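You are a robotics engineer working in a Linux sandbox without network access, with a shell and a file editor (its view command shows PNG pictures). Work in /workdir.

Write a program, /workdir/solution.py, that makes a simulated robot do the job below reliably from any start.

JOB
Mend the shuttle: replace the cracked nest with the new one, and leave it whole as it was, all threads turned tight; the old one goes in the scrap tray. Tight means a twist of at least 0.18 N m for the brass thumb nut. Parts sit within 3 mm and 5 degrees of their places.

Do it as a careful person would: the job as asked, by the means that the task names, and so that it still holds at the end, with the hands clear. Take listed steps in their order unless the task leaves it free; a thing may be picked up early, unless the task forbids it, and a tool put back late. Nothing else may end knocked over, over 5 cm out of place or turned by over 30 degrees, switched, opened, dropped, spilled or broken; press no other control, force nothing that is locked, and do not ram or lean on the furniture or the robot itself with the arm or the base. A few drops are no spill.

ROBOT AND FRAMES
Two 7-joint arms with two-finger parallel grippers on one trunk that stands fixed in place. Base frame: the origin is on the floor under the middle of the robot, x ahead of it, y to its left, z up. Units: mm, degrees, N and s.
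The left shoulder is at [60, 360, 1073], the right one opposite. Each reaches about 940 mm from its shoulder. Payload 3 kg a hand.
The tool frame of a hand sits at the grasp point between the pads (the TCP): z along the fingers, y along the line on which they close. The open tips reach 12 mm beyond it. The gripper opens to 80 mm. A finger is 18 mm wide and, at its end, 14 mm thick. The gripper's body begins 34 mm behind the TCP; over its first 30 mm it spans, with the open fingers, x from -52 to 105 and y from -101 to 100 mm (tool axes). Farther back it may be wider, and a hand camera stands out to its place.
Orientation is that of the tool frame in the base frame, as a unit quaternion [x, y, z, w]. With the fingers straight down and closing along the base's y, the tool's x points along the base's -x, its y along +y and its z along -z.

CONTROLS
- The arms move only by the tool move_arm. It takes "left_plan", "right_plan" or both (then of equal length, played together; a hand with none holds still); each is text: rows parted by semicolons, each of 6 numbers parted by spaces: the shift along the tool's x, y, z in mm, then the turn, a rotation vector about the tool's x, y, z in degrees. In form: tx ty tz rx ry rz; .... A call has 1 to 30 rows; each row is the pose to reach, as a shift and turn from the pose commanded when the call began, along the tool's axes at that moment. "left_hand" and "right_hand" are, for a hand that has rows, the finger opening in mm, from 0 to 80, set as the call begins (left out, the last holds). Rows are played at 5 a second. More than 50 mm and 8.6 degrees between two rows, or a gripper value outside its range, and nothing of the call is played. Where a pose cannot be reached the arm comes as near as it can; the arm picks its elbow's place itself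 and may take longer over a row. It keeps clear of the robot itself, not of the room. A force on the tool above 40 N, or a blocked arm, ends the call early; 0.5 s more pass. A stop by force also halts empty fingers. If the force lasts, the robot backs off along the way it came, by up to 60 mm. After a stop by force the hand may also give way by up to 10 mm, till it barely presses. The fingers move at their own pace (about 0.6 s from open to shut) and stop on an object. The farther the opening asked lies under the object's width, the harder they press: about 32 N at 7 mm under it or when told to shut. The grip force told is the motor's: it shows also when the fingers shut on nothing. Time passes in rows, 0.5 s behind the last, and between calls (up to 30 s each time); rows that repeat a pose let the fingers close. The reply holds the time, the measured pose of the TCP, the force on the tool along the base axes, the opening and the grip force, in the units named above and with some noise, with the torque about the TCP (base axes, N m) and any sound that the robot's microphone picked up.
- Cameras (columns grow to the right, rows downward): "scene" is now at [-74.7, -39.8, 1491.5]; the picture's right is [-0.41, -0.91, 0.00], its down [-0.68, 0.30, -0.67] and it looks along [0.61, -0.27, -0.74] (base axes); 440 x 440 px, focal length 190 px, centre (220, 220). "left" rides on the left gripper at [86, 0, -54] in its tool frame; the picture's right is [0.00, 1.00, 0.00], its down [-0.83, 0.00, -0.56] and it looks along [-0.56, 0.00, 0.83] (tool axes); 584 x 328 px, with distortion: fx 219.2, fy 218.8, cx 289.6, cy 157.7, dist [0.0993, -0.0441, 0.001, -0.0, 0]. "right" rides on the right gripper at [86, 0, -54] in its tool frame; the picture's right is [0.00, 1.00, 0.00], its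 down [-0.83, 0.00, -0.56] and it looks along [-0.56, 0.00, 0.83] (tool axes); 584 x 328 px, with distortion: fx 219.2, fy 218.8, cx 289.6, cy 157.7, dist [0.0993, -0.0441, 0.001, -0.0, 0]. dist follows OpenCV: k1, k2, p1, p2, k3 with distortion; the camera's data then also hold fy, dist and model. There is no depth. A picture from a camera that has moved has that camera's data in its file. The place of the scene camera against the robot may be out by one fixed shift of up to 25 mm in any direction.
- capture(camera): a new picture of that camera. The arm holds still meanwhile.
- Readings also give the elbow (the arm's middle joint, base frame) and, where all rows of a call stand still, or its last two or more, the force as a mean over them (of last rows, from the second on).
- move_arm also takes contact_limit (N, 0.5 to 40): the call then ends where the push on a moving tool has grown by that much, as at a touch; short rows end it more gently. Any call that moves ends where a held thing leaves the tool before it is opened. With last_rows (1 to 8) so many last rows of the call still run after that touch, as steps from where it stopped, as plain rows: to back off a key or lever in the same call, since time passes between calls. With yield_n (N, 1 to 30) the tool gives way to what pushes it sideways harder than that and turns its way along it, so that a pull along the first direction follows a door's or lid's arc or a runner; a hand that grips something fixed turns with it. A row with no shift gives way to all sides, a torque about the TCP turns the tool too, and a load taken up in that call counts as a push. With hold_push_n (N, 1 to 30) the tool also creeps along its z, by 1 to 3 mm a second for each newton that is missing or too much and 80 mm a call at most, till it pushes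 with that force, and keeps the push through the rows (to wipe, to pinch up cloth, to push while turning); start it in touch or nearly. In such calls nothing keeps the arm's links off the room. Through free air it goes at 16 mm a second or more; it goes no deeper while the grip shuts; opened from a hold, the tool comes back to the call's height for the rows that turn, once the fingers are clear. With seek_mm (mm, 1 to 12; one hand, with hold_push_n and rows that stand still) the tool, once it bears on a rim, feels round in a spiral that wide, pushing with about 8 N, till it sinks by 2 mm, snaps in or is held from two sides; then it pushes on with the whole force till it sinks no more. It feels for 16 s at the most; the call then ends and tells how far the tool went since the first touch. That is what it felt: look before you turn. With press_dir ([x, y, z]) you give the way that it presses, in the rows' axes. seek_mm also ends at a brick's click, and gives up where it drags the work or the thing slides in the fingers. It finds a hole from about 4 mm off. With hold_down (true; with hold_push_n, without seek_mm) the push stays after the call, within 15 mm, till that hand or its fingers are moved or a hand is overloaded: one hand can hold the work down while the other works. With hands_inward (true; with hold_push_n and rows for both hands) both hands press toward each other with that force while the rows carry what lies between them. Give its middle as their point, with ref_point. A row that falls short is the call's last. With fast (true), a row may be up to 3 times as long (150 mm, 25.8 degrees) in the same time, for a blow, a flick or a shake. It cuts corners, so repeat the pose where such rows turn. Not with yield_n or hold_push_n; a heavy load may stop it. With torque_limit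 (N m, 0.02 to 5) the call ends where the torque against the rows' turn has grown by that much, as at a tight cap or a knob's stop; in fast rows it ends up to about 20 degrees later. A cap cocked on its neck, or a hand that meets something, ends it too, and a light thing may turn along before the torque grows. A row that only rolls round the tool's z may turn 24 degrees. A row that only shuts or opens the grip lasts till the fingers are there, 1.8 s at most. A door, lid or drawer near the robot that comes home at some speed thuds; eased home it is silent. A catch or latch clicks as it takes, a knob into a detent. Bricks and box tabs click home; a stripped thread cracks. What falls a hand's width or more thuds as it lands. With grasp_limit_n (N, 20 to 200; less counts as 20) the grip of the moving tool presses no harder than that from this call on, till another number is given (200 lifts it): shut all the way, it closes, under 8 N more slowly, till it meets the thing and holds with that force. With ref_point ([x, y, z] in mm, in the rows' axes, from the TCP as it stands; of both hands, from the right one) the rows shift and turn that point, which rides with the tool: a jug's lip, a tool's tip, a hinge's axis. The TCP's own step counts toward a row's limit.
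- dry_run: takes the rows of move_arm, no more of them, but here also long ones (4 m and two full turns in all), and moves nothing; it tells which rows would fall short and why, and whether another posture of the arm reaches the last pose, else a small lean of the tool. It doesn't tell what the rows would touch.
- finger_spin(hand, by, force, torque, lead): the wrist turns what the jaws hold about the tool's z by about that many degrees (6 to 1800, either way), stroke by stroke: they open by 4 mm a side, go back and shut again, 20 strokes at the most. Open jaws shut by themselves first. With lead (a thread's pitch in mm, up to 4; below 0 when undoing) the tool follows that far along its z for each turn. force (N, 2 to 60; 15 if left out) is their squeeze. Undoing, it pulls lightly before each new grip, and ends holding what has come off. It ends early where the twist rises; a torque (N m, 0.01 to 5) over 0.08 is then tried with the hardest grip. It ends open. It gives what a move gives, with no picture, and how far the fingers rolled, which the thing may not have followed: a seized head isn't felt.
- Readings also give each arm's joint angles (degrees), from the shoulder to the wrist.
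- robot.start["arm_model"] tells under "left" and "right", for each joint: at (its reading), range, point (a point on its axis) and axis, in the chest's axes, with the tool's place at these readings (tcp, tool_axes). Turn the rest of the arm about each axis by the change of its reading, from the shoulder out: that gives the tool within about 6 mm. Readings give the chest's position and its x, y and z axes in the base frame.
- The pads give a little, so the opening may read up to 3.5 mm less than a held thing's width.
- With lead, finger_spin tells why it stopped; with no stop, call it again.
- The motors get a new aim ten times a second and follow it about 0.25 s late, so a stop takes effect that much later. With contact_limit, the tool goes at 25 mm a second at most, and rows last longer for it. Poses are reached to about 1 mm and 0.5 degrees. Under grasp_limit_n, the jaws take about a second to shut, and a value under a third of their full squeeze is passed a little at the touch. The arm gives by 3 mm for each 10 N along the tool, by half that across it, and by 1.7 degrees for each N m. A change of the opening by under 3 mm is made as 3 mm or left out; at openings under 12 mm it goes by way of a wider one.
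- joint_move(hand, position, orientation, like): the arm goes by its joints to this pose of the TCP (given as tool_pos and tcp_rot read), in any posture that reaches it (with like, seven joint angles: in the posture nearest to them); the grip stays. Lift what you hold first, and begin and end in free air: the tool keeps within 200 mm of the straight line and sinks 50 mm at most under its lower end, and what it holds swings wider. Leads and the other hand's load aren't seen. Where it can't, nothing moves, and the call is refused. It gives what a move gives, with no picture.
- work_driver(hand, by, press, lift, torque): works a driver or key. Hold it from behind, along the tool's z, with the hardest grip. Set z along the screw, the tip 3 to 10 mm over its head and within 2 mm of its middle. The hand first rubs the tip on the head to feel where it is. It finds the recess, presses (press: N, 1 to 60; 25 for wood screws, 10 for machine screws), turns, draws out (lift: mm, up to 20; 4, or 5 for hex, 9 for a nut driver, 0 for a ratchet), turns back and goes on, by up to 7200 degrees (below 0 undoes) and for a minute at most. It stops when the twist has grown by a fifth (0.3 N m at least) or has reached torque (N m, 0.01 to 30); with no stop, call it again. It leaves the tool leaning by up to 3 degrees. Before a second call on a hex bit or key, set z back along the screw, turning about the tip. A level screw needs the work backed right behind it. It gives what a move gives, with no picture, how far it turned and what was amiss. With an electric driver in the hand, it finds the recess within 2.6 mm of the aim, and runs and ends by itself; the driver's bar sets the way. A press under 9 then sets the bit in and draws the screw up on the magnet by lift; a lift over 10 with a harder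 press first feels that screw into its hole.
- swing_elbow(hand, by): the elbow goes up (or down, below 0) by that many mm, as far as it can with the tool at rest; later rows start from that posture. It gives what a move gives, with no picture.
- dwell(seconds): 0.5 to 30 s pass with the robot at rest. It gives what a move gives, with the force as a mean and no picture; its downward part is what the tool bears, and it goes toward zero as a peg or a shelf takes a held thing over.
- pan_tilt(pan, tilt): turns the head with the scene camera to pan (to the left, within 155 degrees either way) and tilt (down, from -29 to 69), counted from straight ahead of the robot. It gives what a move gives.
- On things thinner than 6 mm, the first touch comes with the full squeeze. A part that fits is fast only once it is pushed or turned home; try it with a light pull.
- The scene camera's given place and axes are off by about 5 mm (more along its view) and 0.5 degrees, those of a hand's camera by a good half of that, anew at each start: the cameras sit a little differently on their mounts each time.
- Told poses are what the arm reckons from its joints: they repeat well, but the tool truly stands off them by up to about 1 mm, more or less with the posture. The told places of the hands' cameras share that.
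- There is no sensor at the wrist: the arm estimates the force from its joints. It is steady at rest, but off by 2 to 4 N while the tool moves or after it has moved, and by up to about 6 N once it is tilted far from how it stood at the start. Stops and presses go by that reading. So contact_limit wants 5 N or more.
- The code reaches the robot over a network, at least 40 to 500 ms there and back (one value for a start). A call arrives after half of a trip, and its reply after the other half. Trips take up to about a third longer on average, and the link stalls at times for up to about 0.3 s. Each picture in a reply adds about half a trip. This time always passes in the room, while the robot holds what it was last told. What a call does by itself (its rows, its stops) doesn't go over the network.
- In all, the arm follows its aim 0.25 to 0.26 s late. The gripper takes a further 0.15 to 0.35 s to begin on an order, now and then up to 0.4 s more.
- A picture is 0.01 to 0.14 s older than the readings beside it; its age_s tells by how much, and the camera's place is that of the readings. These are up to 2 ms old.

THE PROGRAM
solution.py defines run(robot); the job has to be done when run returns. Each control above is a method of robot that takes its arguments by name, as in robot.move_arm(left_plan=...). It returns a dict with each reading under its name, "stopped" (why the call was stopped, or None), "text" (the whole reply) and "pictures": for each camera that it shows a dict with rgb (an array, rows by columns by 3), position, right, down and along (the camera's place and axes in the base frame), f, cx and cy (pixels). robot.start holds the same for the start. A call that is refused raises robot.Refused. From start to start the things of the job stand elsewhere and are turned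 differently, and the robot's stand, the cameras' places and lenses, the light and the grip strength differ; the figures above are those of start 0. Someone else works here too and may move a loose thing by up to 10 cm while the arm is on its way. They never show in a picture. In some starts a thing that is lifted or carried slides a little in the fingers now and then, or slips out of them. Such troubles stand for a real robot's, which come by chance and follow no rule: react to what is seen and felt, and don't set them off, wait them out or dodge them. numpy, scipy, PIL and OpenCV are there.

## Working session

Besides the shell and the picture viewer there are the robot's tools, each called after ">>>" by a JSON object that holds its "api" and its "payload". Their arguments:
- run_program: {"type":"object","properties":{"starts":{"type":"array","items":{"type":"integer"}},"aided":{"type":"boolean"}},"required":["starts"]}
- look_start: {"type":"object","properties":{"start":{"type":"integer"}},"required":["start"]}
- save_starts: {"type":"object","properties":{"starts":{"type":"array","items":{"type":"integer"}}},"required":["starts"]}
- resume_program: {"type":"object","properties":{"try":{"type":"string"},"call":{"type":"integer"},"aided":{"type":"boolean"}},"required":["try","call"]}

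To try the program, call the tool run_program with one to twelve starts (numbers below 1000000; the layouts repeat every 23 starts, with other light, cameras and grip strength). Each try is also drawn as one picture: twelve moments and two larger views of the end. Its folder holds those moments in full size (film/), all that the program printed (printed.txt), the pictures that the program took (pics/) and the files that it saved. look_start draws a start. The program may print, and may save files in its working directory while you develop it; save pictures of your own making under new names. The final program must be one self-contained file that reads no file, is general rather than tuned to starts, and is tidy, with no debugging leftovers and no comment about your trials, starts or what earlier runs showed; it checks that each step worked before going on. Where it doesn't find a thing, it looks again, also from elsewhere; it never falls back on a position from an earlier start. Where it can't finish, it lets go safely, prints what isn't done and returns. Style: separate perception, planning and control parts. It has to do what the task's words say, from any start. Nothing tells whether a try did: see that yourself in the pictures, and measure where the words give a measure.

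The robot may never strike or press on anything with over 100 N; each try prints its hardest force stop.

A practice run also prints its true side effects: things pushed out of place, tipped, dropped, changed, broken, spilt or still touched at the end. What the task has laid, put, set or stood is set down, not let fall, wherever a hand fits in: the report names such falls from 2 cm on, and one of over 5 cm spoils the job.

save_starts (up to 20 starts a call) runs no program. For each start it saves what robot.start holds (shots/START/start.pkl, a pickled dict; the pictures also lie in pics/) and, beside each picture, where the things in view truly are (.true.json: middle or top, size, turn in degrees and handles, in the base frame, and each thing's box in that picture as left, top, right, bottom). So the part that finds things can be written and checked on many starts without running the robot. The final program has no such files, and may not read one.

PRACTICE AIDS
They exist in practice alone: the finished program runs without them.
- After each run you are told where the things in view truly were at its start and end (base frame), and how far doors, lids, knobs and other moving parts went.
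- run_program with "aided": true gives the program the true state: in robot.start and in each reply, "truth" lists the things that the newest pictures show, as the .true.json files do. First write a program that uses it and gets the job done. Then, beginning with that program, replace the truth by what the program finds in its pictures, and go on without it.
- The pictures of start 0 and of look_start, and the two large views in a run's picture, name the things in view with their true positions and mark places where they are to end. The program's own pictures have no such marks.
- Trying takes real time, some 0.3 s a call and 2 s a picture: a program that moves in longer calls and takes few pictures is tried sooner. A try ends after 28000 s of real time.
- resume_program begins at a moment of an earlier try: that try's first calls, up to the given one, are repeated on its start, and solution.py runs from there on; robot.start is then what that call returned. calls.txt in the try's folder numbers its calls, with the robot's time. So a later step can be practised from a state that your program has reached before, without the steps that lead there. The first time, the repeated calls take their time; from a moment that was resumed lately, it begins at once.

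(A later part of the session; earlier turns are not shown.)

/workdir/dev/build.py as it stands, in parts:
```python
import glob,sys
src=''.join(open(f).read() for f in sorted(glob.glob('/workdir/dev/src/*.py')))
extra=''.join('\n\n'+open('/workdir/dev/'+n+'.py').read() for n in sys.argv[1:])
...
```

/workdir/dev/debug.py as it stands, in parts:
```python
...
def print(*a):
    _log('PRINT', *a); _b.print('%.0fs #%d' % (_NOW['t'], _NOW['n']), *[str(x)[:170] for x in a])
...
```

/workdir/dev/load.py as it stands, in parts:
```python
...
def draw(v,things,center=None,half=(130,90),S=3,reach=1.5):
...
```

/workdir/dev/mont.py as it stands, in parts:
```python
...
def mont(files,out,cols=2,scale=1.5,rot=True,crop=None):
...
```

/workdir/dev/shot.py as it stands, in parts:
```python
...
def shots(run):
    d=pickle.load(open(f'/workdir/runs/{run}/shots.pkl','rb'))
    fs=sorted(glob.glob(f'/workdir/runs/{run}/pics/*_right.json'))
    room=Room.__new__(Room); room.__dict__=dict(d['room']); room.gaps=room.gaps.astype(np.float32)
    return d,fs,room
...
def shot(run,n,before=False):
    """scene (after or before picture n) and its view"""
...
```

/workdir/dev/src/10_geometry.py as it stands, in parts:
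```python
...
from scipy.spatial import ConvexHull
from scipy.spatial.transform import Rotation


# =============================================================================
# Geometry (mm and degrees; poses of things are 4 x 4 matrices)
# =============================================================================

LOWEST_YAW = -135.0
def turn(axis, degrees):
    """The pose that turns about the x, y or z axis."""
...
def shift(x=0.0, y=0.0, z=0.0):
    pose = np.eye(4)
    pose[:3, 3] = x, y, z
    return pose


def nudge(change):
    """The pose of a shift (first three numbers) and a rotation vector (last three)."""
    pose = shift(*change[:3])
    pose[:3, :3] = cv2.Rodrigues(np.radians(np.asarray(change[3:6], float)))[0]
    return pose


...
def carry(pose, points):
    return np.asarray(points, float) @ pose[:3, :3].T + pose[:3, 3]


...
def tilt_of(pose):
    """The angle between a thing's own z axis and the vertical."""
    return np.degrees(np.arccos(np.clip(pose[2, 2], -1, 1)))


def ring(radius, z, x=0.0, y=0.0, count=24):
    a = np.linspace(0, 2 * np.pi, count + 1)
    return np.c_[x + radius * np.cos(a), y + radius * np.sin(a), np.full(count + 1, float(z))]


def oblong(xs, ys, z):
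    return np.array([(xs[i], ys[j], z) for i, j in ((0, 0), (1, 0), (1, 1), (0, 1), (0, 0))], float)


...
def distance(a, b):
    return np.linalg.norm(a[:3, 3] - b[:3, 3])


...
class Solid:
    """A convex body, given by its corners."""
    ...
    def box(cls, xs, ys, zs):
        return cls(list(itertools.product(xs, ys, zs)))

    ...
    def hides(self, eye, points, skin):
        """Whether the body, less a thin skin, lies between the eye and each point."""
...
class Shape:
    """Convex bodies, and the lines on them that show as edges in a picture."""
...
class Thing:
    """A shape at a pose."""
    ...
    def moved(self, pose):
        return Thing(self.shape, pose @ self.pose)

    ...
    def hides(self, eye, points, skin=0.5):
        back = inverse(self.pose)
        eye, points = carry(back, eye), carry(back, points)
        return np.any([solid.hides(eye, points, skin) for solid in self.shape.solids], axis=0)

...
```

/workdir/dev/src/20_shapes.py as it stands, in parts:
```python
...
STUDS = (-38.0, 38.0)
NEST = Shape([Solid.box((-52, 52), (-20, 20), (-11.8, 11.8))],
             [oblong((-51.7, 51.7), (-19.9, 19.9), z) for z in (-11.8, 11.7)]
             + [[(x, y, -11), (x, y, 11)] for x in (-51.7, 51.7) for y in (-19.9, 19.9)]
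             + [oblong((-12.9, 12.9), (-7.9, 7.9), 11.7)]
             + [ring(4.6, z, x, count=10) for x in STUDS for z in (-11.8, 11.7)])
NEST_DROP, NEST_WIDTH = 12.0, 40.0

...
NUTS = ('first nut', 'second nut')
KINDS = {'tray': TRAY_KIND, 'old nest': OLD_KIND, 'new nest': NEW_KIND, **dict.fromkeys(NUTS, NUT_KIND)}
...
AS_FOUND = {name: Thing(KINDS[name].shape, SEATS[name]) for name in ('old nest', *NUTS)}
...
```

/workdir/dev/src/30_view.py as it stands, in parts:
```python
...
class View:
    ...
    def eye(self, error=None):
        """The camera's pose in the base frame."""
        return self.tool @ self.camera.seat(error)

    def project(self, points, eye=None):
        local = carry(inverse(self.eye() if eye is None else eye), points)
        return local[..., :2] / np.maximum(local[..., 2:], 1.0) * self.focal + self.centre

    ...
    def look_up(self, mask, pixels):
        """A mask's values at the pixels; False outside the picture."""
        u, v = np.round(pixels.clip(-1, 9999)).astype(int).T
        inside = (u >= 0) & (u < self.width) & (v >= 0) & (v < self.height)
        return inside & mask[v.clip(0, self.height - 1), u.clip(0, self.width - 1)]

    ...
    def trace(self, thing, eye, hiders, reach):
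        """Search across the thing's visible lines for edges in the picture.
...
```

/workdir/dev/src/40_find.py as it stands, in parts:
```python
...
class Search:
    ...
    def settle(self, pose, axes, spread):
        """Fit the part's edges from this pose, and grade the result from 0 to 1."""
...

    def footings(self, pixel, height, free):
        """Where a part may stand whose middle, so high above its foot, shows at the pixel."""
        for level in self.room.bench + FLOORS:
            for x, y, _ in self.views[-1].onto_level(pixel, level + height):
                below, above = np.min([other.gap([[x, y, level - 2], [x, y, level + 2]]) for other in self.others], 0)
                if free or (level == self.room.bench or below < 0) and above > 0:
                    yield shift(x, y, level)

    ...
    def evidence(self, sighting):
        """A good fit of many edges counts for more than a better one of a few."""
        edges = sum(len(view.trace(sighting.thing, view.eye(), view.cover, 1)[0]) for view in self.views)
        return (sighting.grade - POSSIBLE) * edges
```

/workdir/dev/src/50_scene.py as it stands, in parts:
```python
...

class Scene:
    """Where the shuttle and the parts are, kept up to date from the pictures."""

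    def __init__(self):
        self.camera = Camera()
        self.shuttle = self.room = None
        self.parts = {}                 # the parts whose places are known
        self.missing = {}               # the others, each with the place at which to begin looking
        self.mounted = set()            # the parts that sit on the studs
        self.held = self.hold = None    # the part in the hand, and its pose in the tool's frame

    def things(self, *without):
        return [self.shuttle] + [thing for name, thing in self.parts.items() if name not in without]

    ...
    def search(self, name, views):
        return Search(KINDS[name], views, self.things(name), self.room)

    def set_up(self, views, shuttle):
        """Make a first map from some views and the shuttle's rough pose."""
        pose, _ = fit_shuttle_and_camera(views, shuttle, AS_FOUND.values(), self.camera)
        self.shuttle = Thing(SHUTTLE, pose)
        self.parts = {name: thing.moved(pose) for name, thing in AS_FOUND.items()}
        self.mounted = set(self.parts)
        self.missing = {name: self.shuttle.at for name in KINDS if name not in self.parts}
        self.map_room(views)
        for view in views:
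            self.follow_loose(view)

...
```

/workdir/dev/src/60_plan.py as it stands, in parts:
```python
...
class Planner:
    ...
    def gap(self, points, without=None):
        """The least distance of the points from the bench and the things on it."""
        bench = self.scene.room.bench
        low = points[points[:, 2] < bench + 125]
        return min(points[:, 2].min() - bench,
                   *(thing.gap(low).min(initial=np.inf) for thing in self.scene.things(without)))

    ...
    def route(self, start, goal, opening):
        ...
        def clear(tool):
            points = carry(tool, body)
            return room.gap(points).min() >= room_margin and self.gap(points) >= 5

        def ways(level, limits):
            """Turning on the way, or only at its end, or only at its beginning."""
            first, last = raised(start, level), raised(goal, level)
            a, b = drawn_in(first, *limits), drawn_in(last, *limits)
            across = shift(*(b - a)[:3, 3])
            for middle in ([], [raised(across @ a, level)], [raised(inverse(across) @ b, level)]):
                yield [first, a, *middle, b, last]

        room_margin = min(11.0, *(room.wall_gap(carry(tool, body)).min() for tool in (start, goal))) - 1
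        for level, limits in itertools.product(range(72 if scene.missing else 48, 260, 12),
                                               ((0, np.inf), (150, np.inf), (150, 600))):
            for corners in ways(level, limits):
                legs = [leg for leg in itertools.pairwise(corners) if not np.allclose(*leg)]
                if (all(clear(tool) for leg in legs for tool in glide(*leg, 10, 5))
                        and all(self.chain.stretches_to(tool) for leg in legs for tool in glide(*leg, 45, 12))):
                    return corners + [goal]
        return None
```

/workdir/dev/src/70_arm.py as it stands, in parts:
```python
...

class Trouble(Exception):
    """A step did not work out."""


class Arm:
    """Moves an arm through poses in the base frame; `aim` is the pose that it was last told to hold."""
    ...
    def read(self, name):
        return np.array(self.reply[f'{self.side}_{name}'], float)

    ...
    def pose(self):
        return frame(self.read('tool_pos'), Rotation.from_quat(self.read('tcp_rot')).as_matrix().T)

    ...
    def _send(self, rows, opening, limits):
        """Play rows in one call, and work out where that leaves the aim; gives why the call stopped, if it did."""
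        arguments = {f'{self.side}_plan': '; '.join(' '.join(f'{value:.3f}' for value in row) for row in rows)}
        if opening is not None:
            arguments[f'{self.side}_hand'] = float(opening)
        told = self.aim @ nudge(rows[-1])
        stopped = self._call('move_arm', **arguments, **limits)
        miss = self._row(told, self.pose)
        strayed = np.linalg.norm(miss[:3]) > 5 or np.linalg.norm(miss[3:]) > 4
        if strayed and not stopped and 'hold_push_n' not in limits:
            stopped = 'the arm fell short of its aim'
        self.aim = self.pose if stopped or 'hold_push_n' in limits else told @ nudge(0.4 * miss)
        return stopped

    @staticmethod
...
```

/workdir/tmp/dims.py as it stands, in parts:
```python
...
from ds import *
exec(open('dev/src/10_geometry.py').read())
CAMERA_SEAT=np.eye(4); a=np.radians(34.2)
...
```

View /workdir/tmp/m0.png

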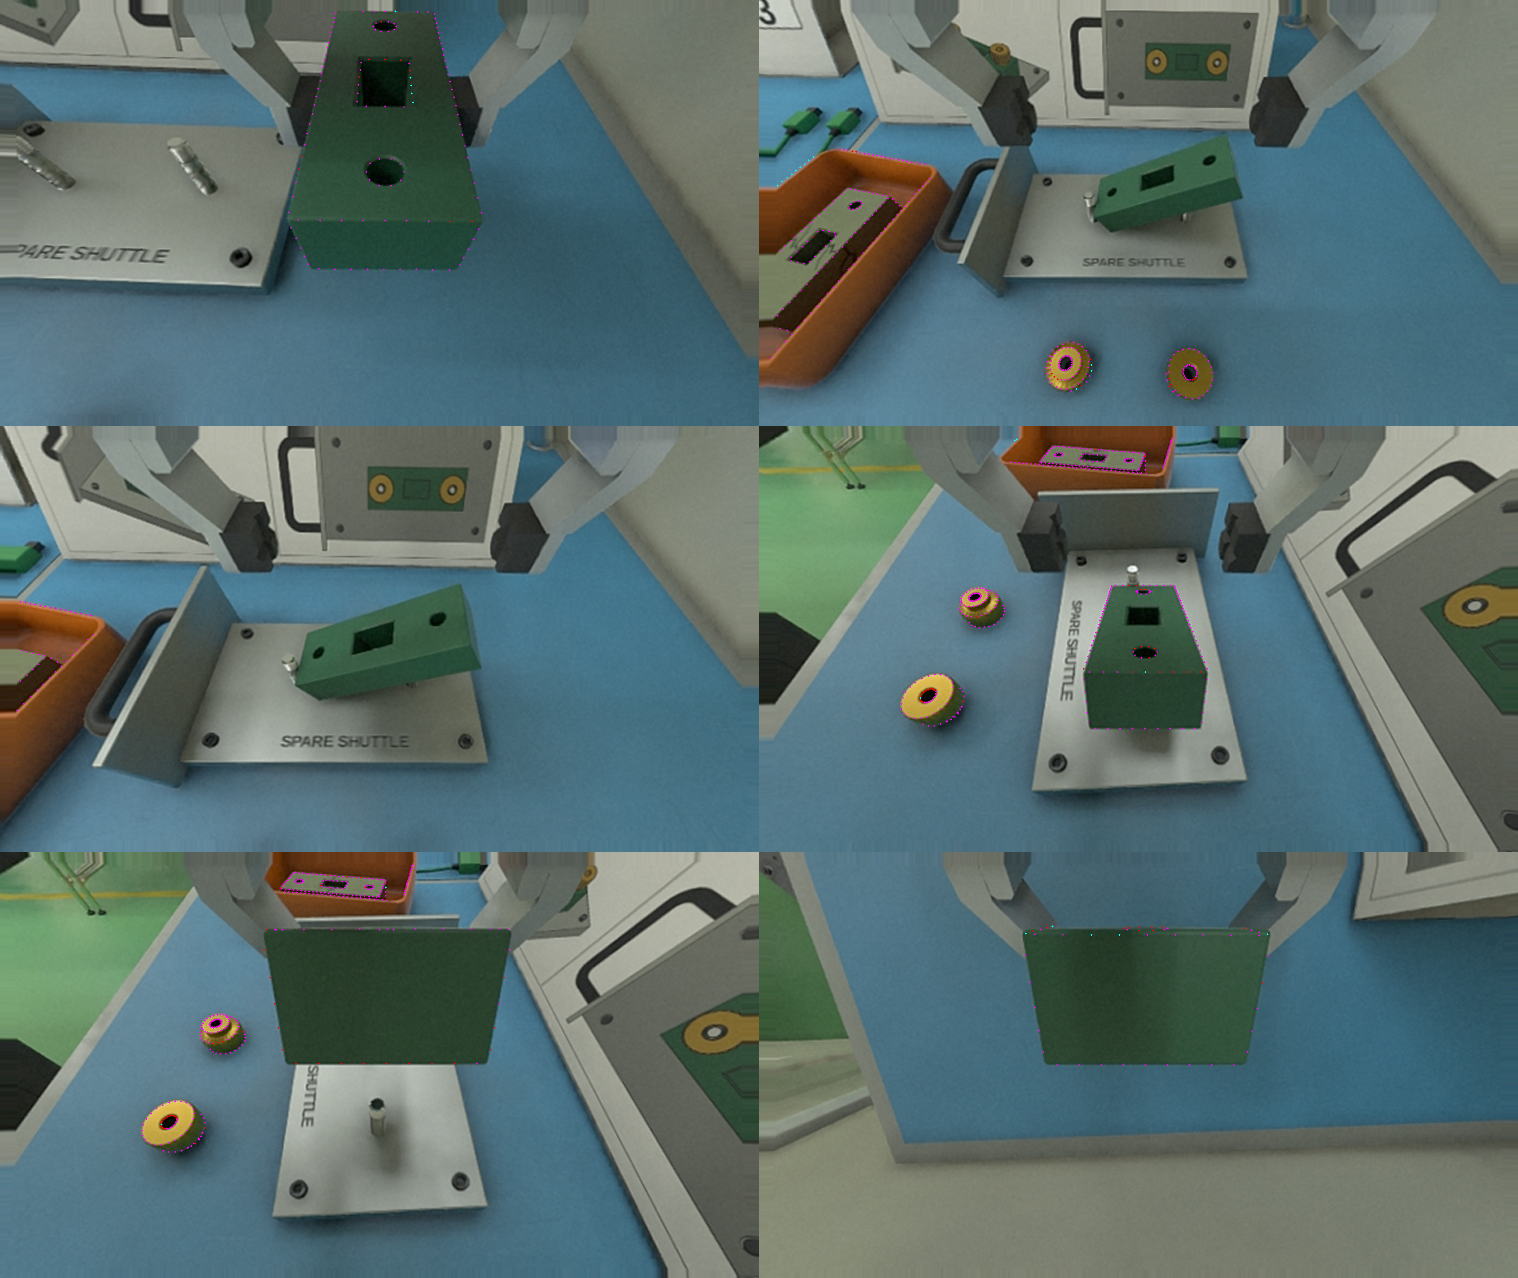

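```bash
cd /workdir && grep -h "commanded\|short\|reach" runs/0[12]*/log.txt | sed -E 's/.*ey [-0-9.]+//; s/[0-9]+(\.[0-9]+)?/N/g' | sort | uniq -c | sort -rn | head -12; grep -rh "commanded" runs/0*/printed.txt | sed -E 's/[0-9]+(\.[0-9]+)?/N/g' | cut -c1-330 | sort | uniq -c | sort -rn | head -8
cat > tmp/t23.py <<'E'
exec(open('/workdir/dev/shot.py').read())
run='023_start7'
for n in (149,151,154):
    sc,v=shot(run,n); 
    if 'new nest' in sc.parts: print(n,sc.parts['new nest'].pose)
sc,v=shot(run,151); th=sc.parts['new nest']
vs=[shot(run,n)[1] for n in (145,147,149)]
for views in ([v],vs):
  S=sc.search('new nest',views)
  for p in (th.pose,th.pose@turn('x',180)):
    s=S.settle(p,np.diag([1.,1,1,2,2,2]),[3,3,3,4,4,4]); print(s.grade,tilt_of(s.thing.pose),S.evidence(s))
mont([draw(v,[th],center=th.at,half=(80,60),S=4),draw(v,[Thing(NEST,th.pose@turn('x',180))],center=th.at,half=(80,60),S=4)],'tmp/m0.png',cols=2,scale=1,rot=False)
E
python tmp/t23.py
```

```text
    187  stopped in row N (right hand): the force on the tool changed by as much as was asked; the commanded pose now lies on the row's line, as far along as the tool go
     92  stopped in row N (right hand): the torque grew by the amount asked; the commanded pose is now the measured one
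      8  stops so far: N, the hardest at N N | stopped in row N (right hand): the torque grew by the amount asked; the commanded pose is now the measured one
      6 tight N went N Tz N w N stopped in row N (right hand): the torque grew by the amount asked; the commanded pose is now the measured one {'centre': [N, -N, N], 'yaw': -N, 'tilt': N, 'foot_top_z': [N, N]}
      5  stopped in row N (right hand): the held thing left the tool; the commanded pose is now the measured one
      2 tight N went N Tz -N w N stopped in row N (right hand): the torque grew by the amount asked; the commanded pose is now the measured one {'centre': [N, -N, N], 'yaw': -N, 'tilt': N, 'foot_top_z': [N, N]}
      2  stops so far: N, the hardest at N N | stopped in row N (right hand): the force on the tool changed by as much as was asked; the commanded pose now lies on the 
      2  N #N PRINT Trouble: stopped in row N (right hand): the force on the tool passed its limit at N N (the readings are from after the stop); the commanded pose is now the measured one
      1 free N went N stopped in row N (right hand): the torque grew by the amount asked; the commanded pose is now the measured one
      1  the right tool went since the first touch: [N, N, -N] | stopped in row N (right hand): it sank and bears again, or is held from two sides; the commanded p
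      1  the right tool went since the first touch: [N, -N, -N] | stopped in row N (right hand): it sank and bears again, or is held from two sides; the commanded
      1  the right tool went since the first touch: [-N, N, -N] | stopped in row N (right hand): it sank and bears again, or is held from two sides; the commanded
     13        stopped in row N (right hand): the torque grew by the amount asked; the commanded pose is now the measured one
      5       > stopped in row N (right hand): the force on the tool changed by as much as was asked; the commanded pose now lies on the row's line, as far along as the tool got [N, -N, N]
      4 the right forearm leant on something, up to N N | hardest press of base, trunk or arm so far: N N | stops so far: N | stopped: the arm was blocked; the commanded pose is now the measured one | fingers rolled: N | strokes: N ['chest axes', 'head pan, tilt', 'hardest press of base, trunk or arm so far', 'stops so far', 'fingers ro
      3 spin t N p [N, -N, N] ypr [N  -N  -N] F [N, -N, N] T [N, -N, N] w N g N j [-N, N, N, N, -N, N, -N] stop the arm was blocked; the commanded pose is now the measured one
      3        stopped in row N (right hand): the force on the tool changed by as much as was asked; the commanded pose now lies on the row's line, as far along as the tool got
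      2 the right forearm leant on something, up to N N | hardest press of base, trunk or arm so far: N N | stops so far: N | stopped: the arm was blocked; the commanded pose is now the measured one | fingers rolled: -N | strokes: N ['chest axes', 'head pan, tilt', 'hardest press of base, trunk or arm so far', 'stops so far', 'fingers r
      2 the right forearm leant on something, up to N N | hardest press of base, trunk or arm so far: N N | stops so far: N | stopped: the arm was blocked (forearm on something outside); the commanded pose is now the measured one | fingers rolled: -N | strokes: N ['chest axes', 'head pan, tilt', 'hardest press of base, trunk or arm so f
      2 Ns #N Trouble: stopped in row N (right hand): the force on the tool passed its limit at N N (the readings are from after the stop); the commanded pose is now the measured one
151 [[   0.04    1.     -0.02  773.92]
 [   0.88   -0.04   -0.47 -262.34]
 [  -0.48   -0.     -0.88  766.72]
 [   0.      0.      0.      1.  ]]
154 [[   0.03    1.     -0.02  773.58]
 [   0.88   -0.03   -0.47 -262.45]
 [  -0.48   -0.     -0.88  766.72]
 [   0.      0.      0.      1.  ]]
0.9764421342625478 151.90562501986 56.32930836609262
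0.9613207682578473 28.110364444735154 63.91509603223092
0.9293437450599358 151.61376035344614 190.2994667887945
0.9200662818813851 28.401301512239442 211.99989312850465
```

View /workdir/tmp/m0.png

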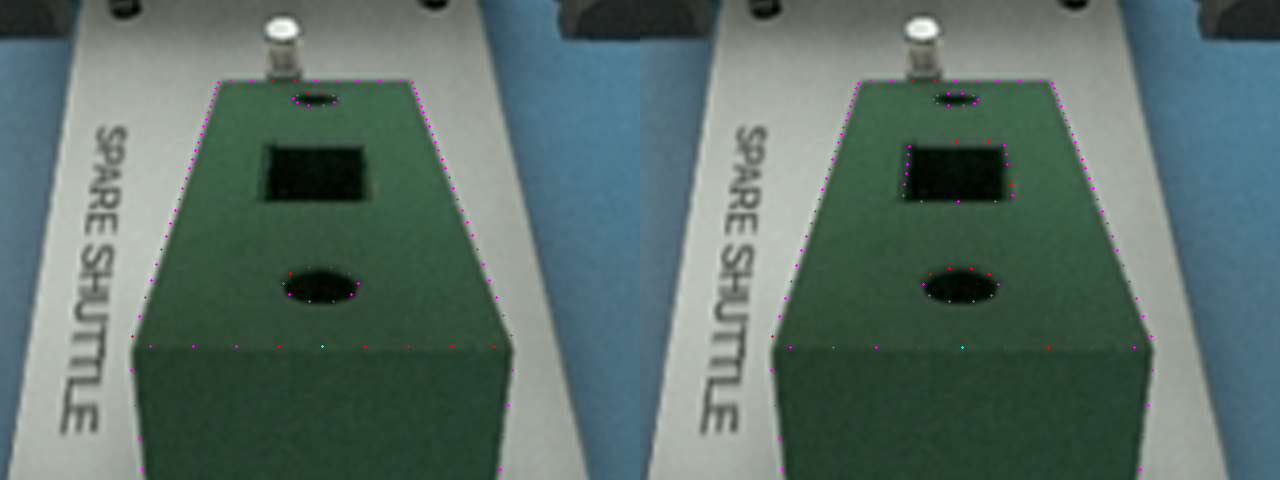

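```bash
cd /workdir && cat > solution.py <<'E'
def run(robot):
    def mv(p):
        r = robot.move_arm(right_plan=p)
        print(r['right_tool_pos'], r['stopped'], '|', [l for l in r['text'].split('\n') if not l.startswith(('left_', 'right_', 'chest', 'head pan', 'time', 'right joints', 'left joints'))])
    print(robot.start['right_tool_pos'])
    mv('; '.join('0 0 %d 0 0 0' % -z for z in range(40, 681, 40)))
    mv('0 0 0 0 0 0')
    mv('0 0 40 0 0 0')
    mv('0 0 40 0 0 0')
E
```

```text
(no output)
```

>>> {"api": "run_program", "payload": {"starts": [0], "aided": true}}

```text
start 0: the program ran to its end; ended at 6 s after 4 calls; force stops 0; side effects: none; picture: runs/024_start0/film.png
truly, at the start (base frame, mm): new nest middle [642.0, -404.0, 732.0], turned 47.0 degrees; brass thumb nut middle [770.0, -207.0, 765.0], turned -90.0 degrees; brass thumb nut middle [770.0, -283.0, 765.0], turned -90.0 degrees; cracked nest middle [770.0, -245.0, 744.0], turned -90.0 degrees; scrap tray top [716.0, 1.0, 724.0], turned -91.0 degrees; white plug middle [605.0, 142.0, 726.0], turned 180.0 degrees; white plug middle [651.0, 142.0, 726.0], turned -180.0 degrees; scrap tray middle [716.0, 1.0, 740.0], turned -91.0 degrees; white test lead middle [628.0, 259.0, 722.0]; power lever middle [772.0, 257.0, 811.0], turned to -22.0 degrees (shut -22.0, open 22.0); green test lead middle [791.0, 106.0, 722.0]
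truly, at the end (base frame, mm): new nest middle [642.0, -404.0, 732.0], turned 47.0 degrees; brass thumb nut middle [770.0, -207.0, 765.0], turned -90.0 degrees; brass thumb nut middle [770.0, -283.0, 765.0], turned -90.0 degrees; cracked nest middle [770.0, -245.0, 744.0], turned -90.0 degrees; scrap tray top [716.0, 1.0, 724.0], turned -91.0 degrees; white plug middle [605.0, 142.0, 726.0], turned 180.0 degrees; white plug middle [651.0, 142.0, 726.0], turned -180.0 degrees; scrap tray middle [716.0, 1.0, 740.0], turned -91.0 degrees; white test lead middle [628.0, 259.0, 722.0]; power lever middle [772.0, 257.0, 811.0], turned to -22.0 degrees (shut -22.0, open 22.0); green test lead middle [791.0, 106.0, 722.0]
truly, parts that move: power lever turns from -22 (shut) to 22 (open) degrees: -22 at the start, -22 to -22 on the way, -22 at the end
[453.4, -441.3, 1067.5]
[453.3, -441.4, 1513.5] None | ['right hand out of reach, approached as far as the arm can: row 12 (row 12: the arm is stretched; short by 34.0 mm and 0.0 degrees)']
[453.3, -441.4, 1513.4] None | []
[453.5, -440.8, 1473.4] None | []
[453.1, -441.2, 1432.7] None | []
```

```bash
cd /workdir && cat > dev/ed.py <<'E'
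def sub(f,a,b,n=1):
    f='/workdir/dev/src/'+{'G':'10_geometry','S':'20_shapes','V':'30_view','F':'40_find','R':'45_room','C':'50_scene','P':'60_plan','A':'70_arm','J':'80_job'}[f]+'.py'
    s=open(f).read(); assert s.count(a)>=1,(f,a); open(f,'w').write(s.replace(a,b) if n==0 else s.replace(a,b,n))
E
python - <<'E'
exec(open('/workdir/dev/ed.py').read())
sub('A','''class Trouble(Exception):
    """A step did not work out."""


''','')
sub('G','''from scipy.spatial.transform import Rotation

''','''from scipy.spatial.transform import Rotation


class Trouble(Exception):
    """A step did not work out."""

''')
sub('A','''        strayed = np.linalg.norm(miss[:3]) > 5 or np.linalg.norm(miss[3:]) > 4
        if strayed and not stopped and 'hold_push_n' not in limits:
            stopped = 'the arm fell short of its aim'
        self.aim = self.pose if stopped or 'hold_push_n' in limits else told @ nudge(0.4 * miss)
        return stopped
''','''        if stopped or 'hold_push_n' in limits:
            self.aim = self.pose
            return stopped
        strayed = np.linalg.norm(miss[:3]) > 5 or np.linalg.norm(miss[3:]) > 4
        self.aim = self.pose if 'out of reach' in self.reply['text'] else told if strayed else told @ nudge(0.4 * miss)
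        if strayed:
            raise Trouble('the arm fell short of its aim')
        return None
''')
sub('C','''class Scene:
''','''class Parts(dict):
    """The parts whose places are known, by name."""

    def __missing__(self, name):
        raise Trouble(f'the {name} is not where it was')


class Scene:
''')
sub('C','''        self.parts = {}                 # the parts whose places are known
        self.missing = {}               # the others, each with the place at which to begin looking
''','''        self.parts = Parts()
        self.missing = {}               # the other parts, each with the place at which to begin looking
''')
sub('C',"self.parts = {name: thing.moved(pose) for name, thing in AS_FOUND.items()}","self.parts = Parts({name: thing.moved(pose) for name, thing in AS_FOUND.items()})")
sub('S','''NEST = Shape([Solid.box((-52, 52), (-20, 20), (-11.8, 11.8))],
''','''POCKET_RIM = oblong((-12.9, 12.9), (-7.9, 7.9), 11.7)
NEST = Shape([Solid.box((-52, 52), (-20, 20), (-11.8, 11.8))],
''')
sub('S','''             + [oblong((-12.9, 12.9), (-7.9, 7.9), 11.7)]
             + [ring(4.6, z, x, count=10) for x in STUDS for z in (-11.8, 11.7)])
''','''             + [ring(4.6, z, x, count=10) for x in STUDS for z in (-11.8, 11.7)] + [POCKET_RIM])
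POCKET = Shape(NEST.solids, [POCKET_RIM])
''')
sub('F','''    def footings(self''','''    def faced(self, thing):
        """A nest with its pocket on the face that shows one; the outline alone does not tell top from bottom."""
        for pose, other in itertools.permutations([thing.pose, thing.pose @ turn('x', 180)]):
            clear = np.concatenate([view.trace(Thing(POCKET, pose), view.eye(), view.cover + self.others, 2)[3]
                                    for view in self.views])
            if len(clear) > 12:
                return Thing(NEST, pose if clear.mean() > 0.4 else other)
        return thing

    def footings(self''')
sub('P','''            return room.gap(points).min() >= room_margin and self.gap(points) >= 5
''','''            return room.gap(points).min() >= room_margin and self.gap(points) >= leeway
''')
sub('P','''        room_margin = min(''','''        leeway = 22 if scene.held and scene.held not in NUTS else 5    # a nest may tip in the fingers
        room_margin = min(''')
E
cat > tmp/t24.py <<'E'
exec(open('/workdir/dev/shot.py').read())
res=[]
for run in sorted(os.listdir('runs')) if False else ['023_start7','023_start4','023_start1','023_start2','023_start3','023_start6','022_start9','022_start10','022_start15','022_start17','022_start5']:
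    d,_,_=shots(run)
    for s in d['shots']:
        sc,v=shot(run,s['n'])
        for name in ('new nest','old nest'):
            if name in sc.parts:
                th=sc.parts[name]
                if th.pose[2,2]<0: th=Thing(NEST,th.pose@turn('x',180))
                oth=v.cover+sc.things(name)+([Thing(KINDS[sc.held].shape,v.tool@sc.hold)] if sc.held else [])
                c=v.trace(Thing(POCKET,th.pose),v.eye(),oth,2)[3]
                c2=v.trace(Thing(POCKET,th.pose@shift(x=0,y=0)@turn('z',0)),v.eye(),oth,2)[3]
                if len(c)>12: res.append((c.mean(),run,s['n'],name,len(c),distance(th.pose,v.eye())))
res.sort(); print(len(res))
for r in res[:15]: print(r)
E
python tmp/t24.py
```

```text
350
(np.float32(0.5555556), '023_start4', 123, 'new nest', 18, np.float64(111.75280248299457))
(np.float32(0.7830804), '023_start3', 100, 'new nest', 18, np.float64(158.25714460735287))
(np.float32(0.84004366), '022_start9', 154, 'new nest', 18, np.float64(104.24015096909233))
(np.float32(0.8747557), '023_start2', 221, 'new nest', 18, np.float64(113.82299779295084))
(np.float32(0.8801663), '023_start3', 105, 'new nest', 18, np.float64(163.26423844817705))
(np.float32(0.8876641), '022_start9', 235, 'new nest', 18, np.float64(116.59944987852872))
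(np.float32(0.9091672), '023_start4', 59, 'old nest', 14, np.float64(171.66864107456638))
(np.float32(0.9164908), '022_start17', 131, 'new nest', 18, np.float64(110.55092388234857))
(np.float32(0.92175335), '023_start7', 134, 'new nest', 18, np.float64(103.55434438278837))
(np.float32(0.9230769), '023_start4', 103, 'new nest', 13, np.float64(224.55517103674953))
(np.float32(0.9285714), '022_start15', 146, 'new nest', 14, np.float64(218.0020855661926))
(np.float32(0.9285714), '022_start5', 140, 'new nest', 14, np.float64(212.27651140725607))
(np.float32(0.93809235), '023_start4', 136, 'new nest', 18, np.float64(165.90559825829644))
(np.float32(0.9444444), '022_start10', 146, 'new nest', 18, np.float64(147.20040664320044))
(np.float32(0.9444444), '022_start17', 125, 'old nest', 18, np.float64(141.92361458185715))
```

```bash
cd /workdir && cat > tmp/t24.py <<'E'
exec(open('/workdir/dev/shot.py').read())
res=[]
SIDE=[Shape(NEST.solids,[[(-13,s*19.9,-8),(13,s*19.9,-8),(13,s*19.9,8),(-13,s*19.9,8),(-13,s*19.9,-8)]]) for s in (1,-1)]
for run in ['023_start7','023_start4','023_start1','023_start2','023_start3','023_start6','022_start9','022_start10','022_start15','022_start17','022_start5']:
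    d,_,_=shots(run)
    for s in d['shots']:
        sc,v=shot(run,s['n'])
        for name in ('new nest',):
            if name in sc.parts:
              for sh in SIDE:
                th=sc.parts[name]
                oth=v.cover+sc.things(name)+([Thing(KINDS[sc.held].shape,v.tool@sc.hold)] if sc.held else [])
                c=v.trace(Thing(sh,th.pose),v.eye(),oth,2)[3]
                if len(c)>12: res.append((round(float(c.mean()),2),round(distance(th.pose,v.eye()))))
res=np.array(res); 
for lo,hi in ((0,130),(130,180),(180,250),(250,900)):
    r=res[(res[:,1]>=lo)&(res[:,1]<hi),0]; print(lo,hi,len(r),np.percentile(r,[10,50,90,100]))
E
python tmp/t24.py
```

```text
0 130 12 [0.22 0.51 0.68 0.69]
130 180 51 [0.12 0.43 0.81 0.87]
180 250 57 [0.07 0.21 0.34 0.81]
250 900 33 [0.11 0.38 0.63 0.94]
```

```bash
cd /workdir && cat > tmp/t24.py <<'E'
exec(open('/workdir/dev/shot.py').read())
pos=[];neg=[]
IN=np.array(list(itertools.product((-8,0,8),(-4,0,4),[12.])));OUT=np.array([(x,y,12.) for x in (-21,21) for y in (-12,0,12)]+[(x,y,12.) for x in (-8,8) for y in (-14,14)])
def shade(v,pose,pts,oth):
    p=carry(pose,pts); px=v.project(p); ok=v.look_up(v.framed,px)
    for o in oth: ok&=~o.hides(v.eye()[:3,3],p)
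    u,w=np.round(px[ok]).astype(int).T
    return v.smooth[w,u].sum(1)
for run in ['023_start7','023_start4','023_start1','023_start2','023_start3','023_start6','022_start9','022_start10','022_start15','022_start17','022_start5']:
    d,_,_=shots(run)
    for s in d['shots']:
        sc,v=shot(run,s['n'])
        for name in ('new nest','old nest'):
            if name in sc.parts:
                th=sc.parts[name]
                if th.pose[2,2]<0: th=Thing(NEST,th.pose@turn('x',180))
                oth=v.cover+sc.things(name)+([Thing(KINDS[sc.held].shape,v.tool@sc.hold)] if sc.held else [])+[th]
                a,b,c=shade(v,th.pose,IN,oth),shade(v,th.pose,OUT,oth),shade(v,th.pose@shift(22),IN*[.3,2,1],oth)
                if len(a)>5 and len(b)>4:
                    pos.append((np.percentile(a,25)/np.median(b),run,s['n'],name))
                    if len(c)>5 and name=='new nest': neg.append(np.percentile(c,25)/np.median(b))
pos.sort(); print(len(pos),np.percentile([p[0] for p in pos],[50,90,99])); print(pos[-8:]); print(np.percentile(neg,[0,1,10,50]))
E
python tmp/t24.py
```

```text
361 [0.12 0.22 0.4 ]
[(np.float32(0.3546044), '023_start1', 15, 'old nest'), (np.float32(0.3737472), '023_start7', 118, 'old nest'), (np.float32(0.38833678), '023_start2', 15, 'old nest'), (np.float32(0.40389106), '023_start4', 14, 'old nest'), (np.float32(0.404831), '022_start9', 15, 'old nest'), (np.float32(0.57347476), '023_start4', 136, 'new nest'), (np.float32(0.59268755), '023_start4', 120, 'new nest'), (np.float32(0.72467315), '023_start7', 154, 'new nest')]
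[0.47 0.5  0.68 1.  ]
```

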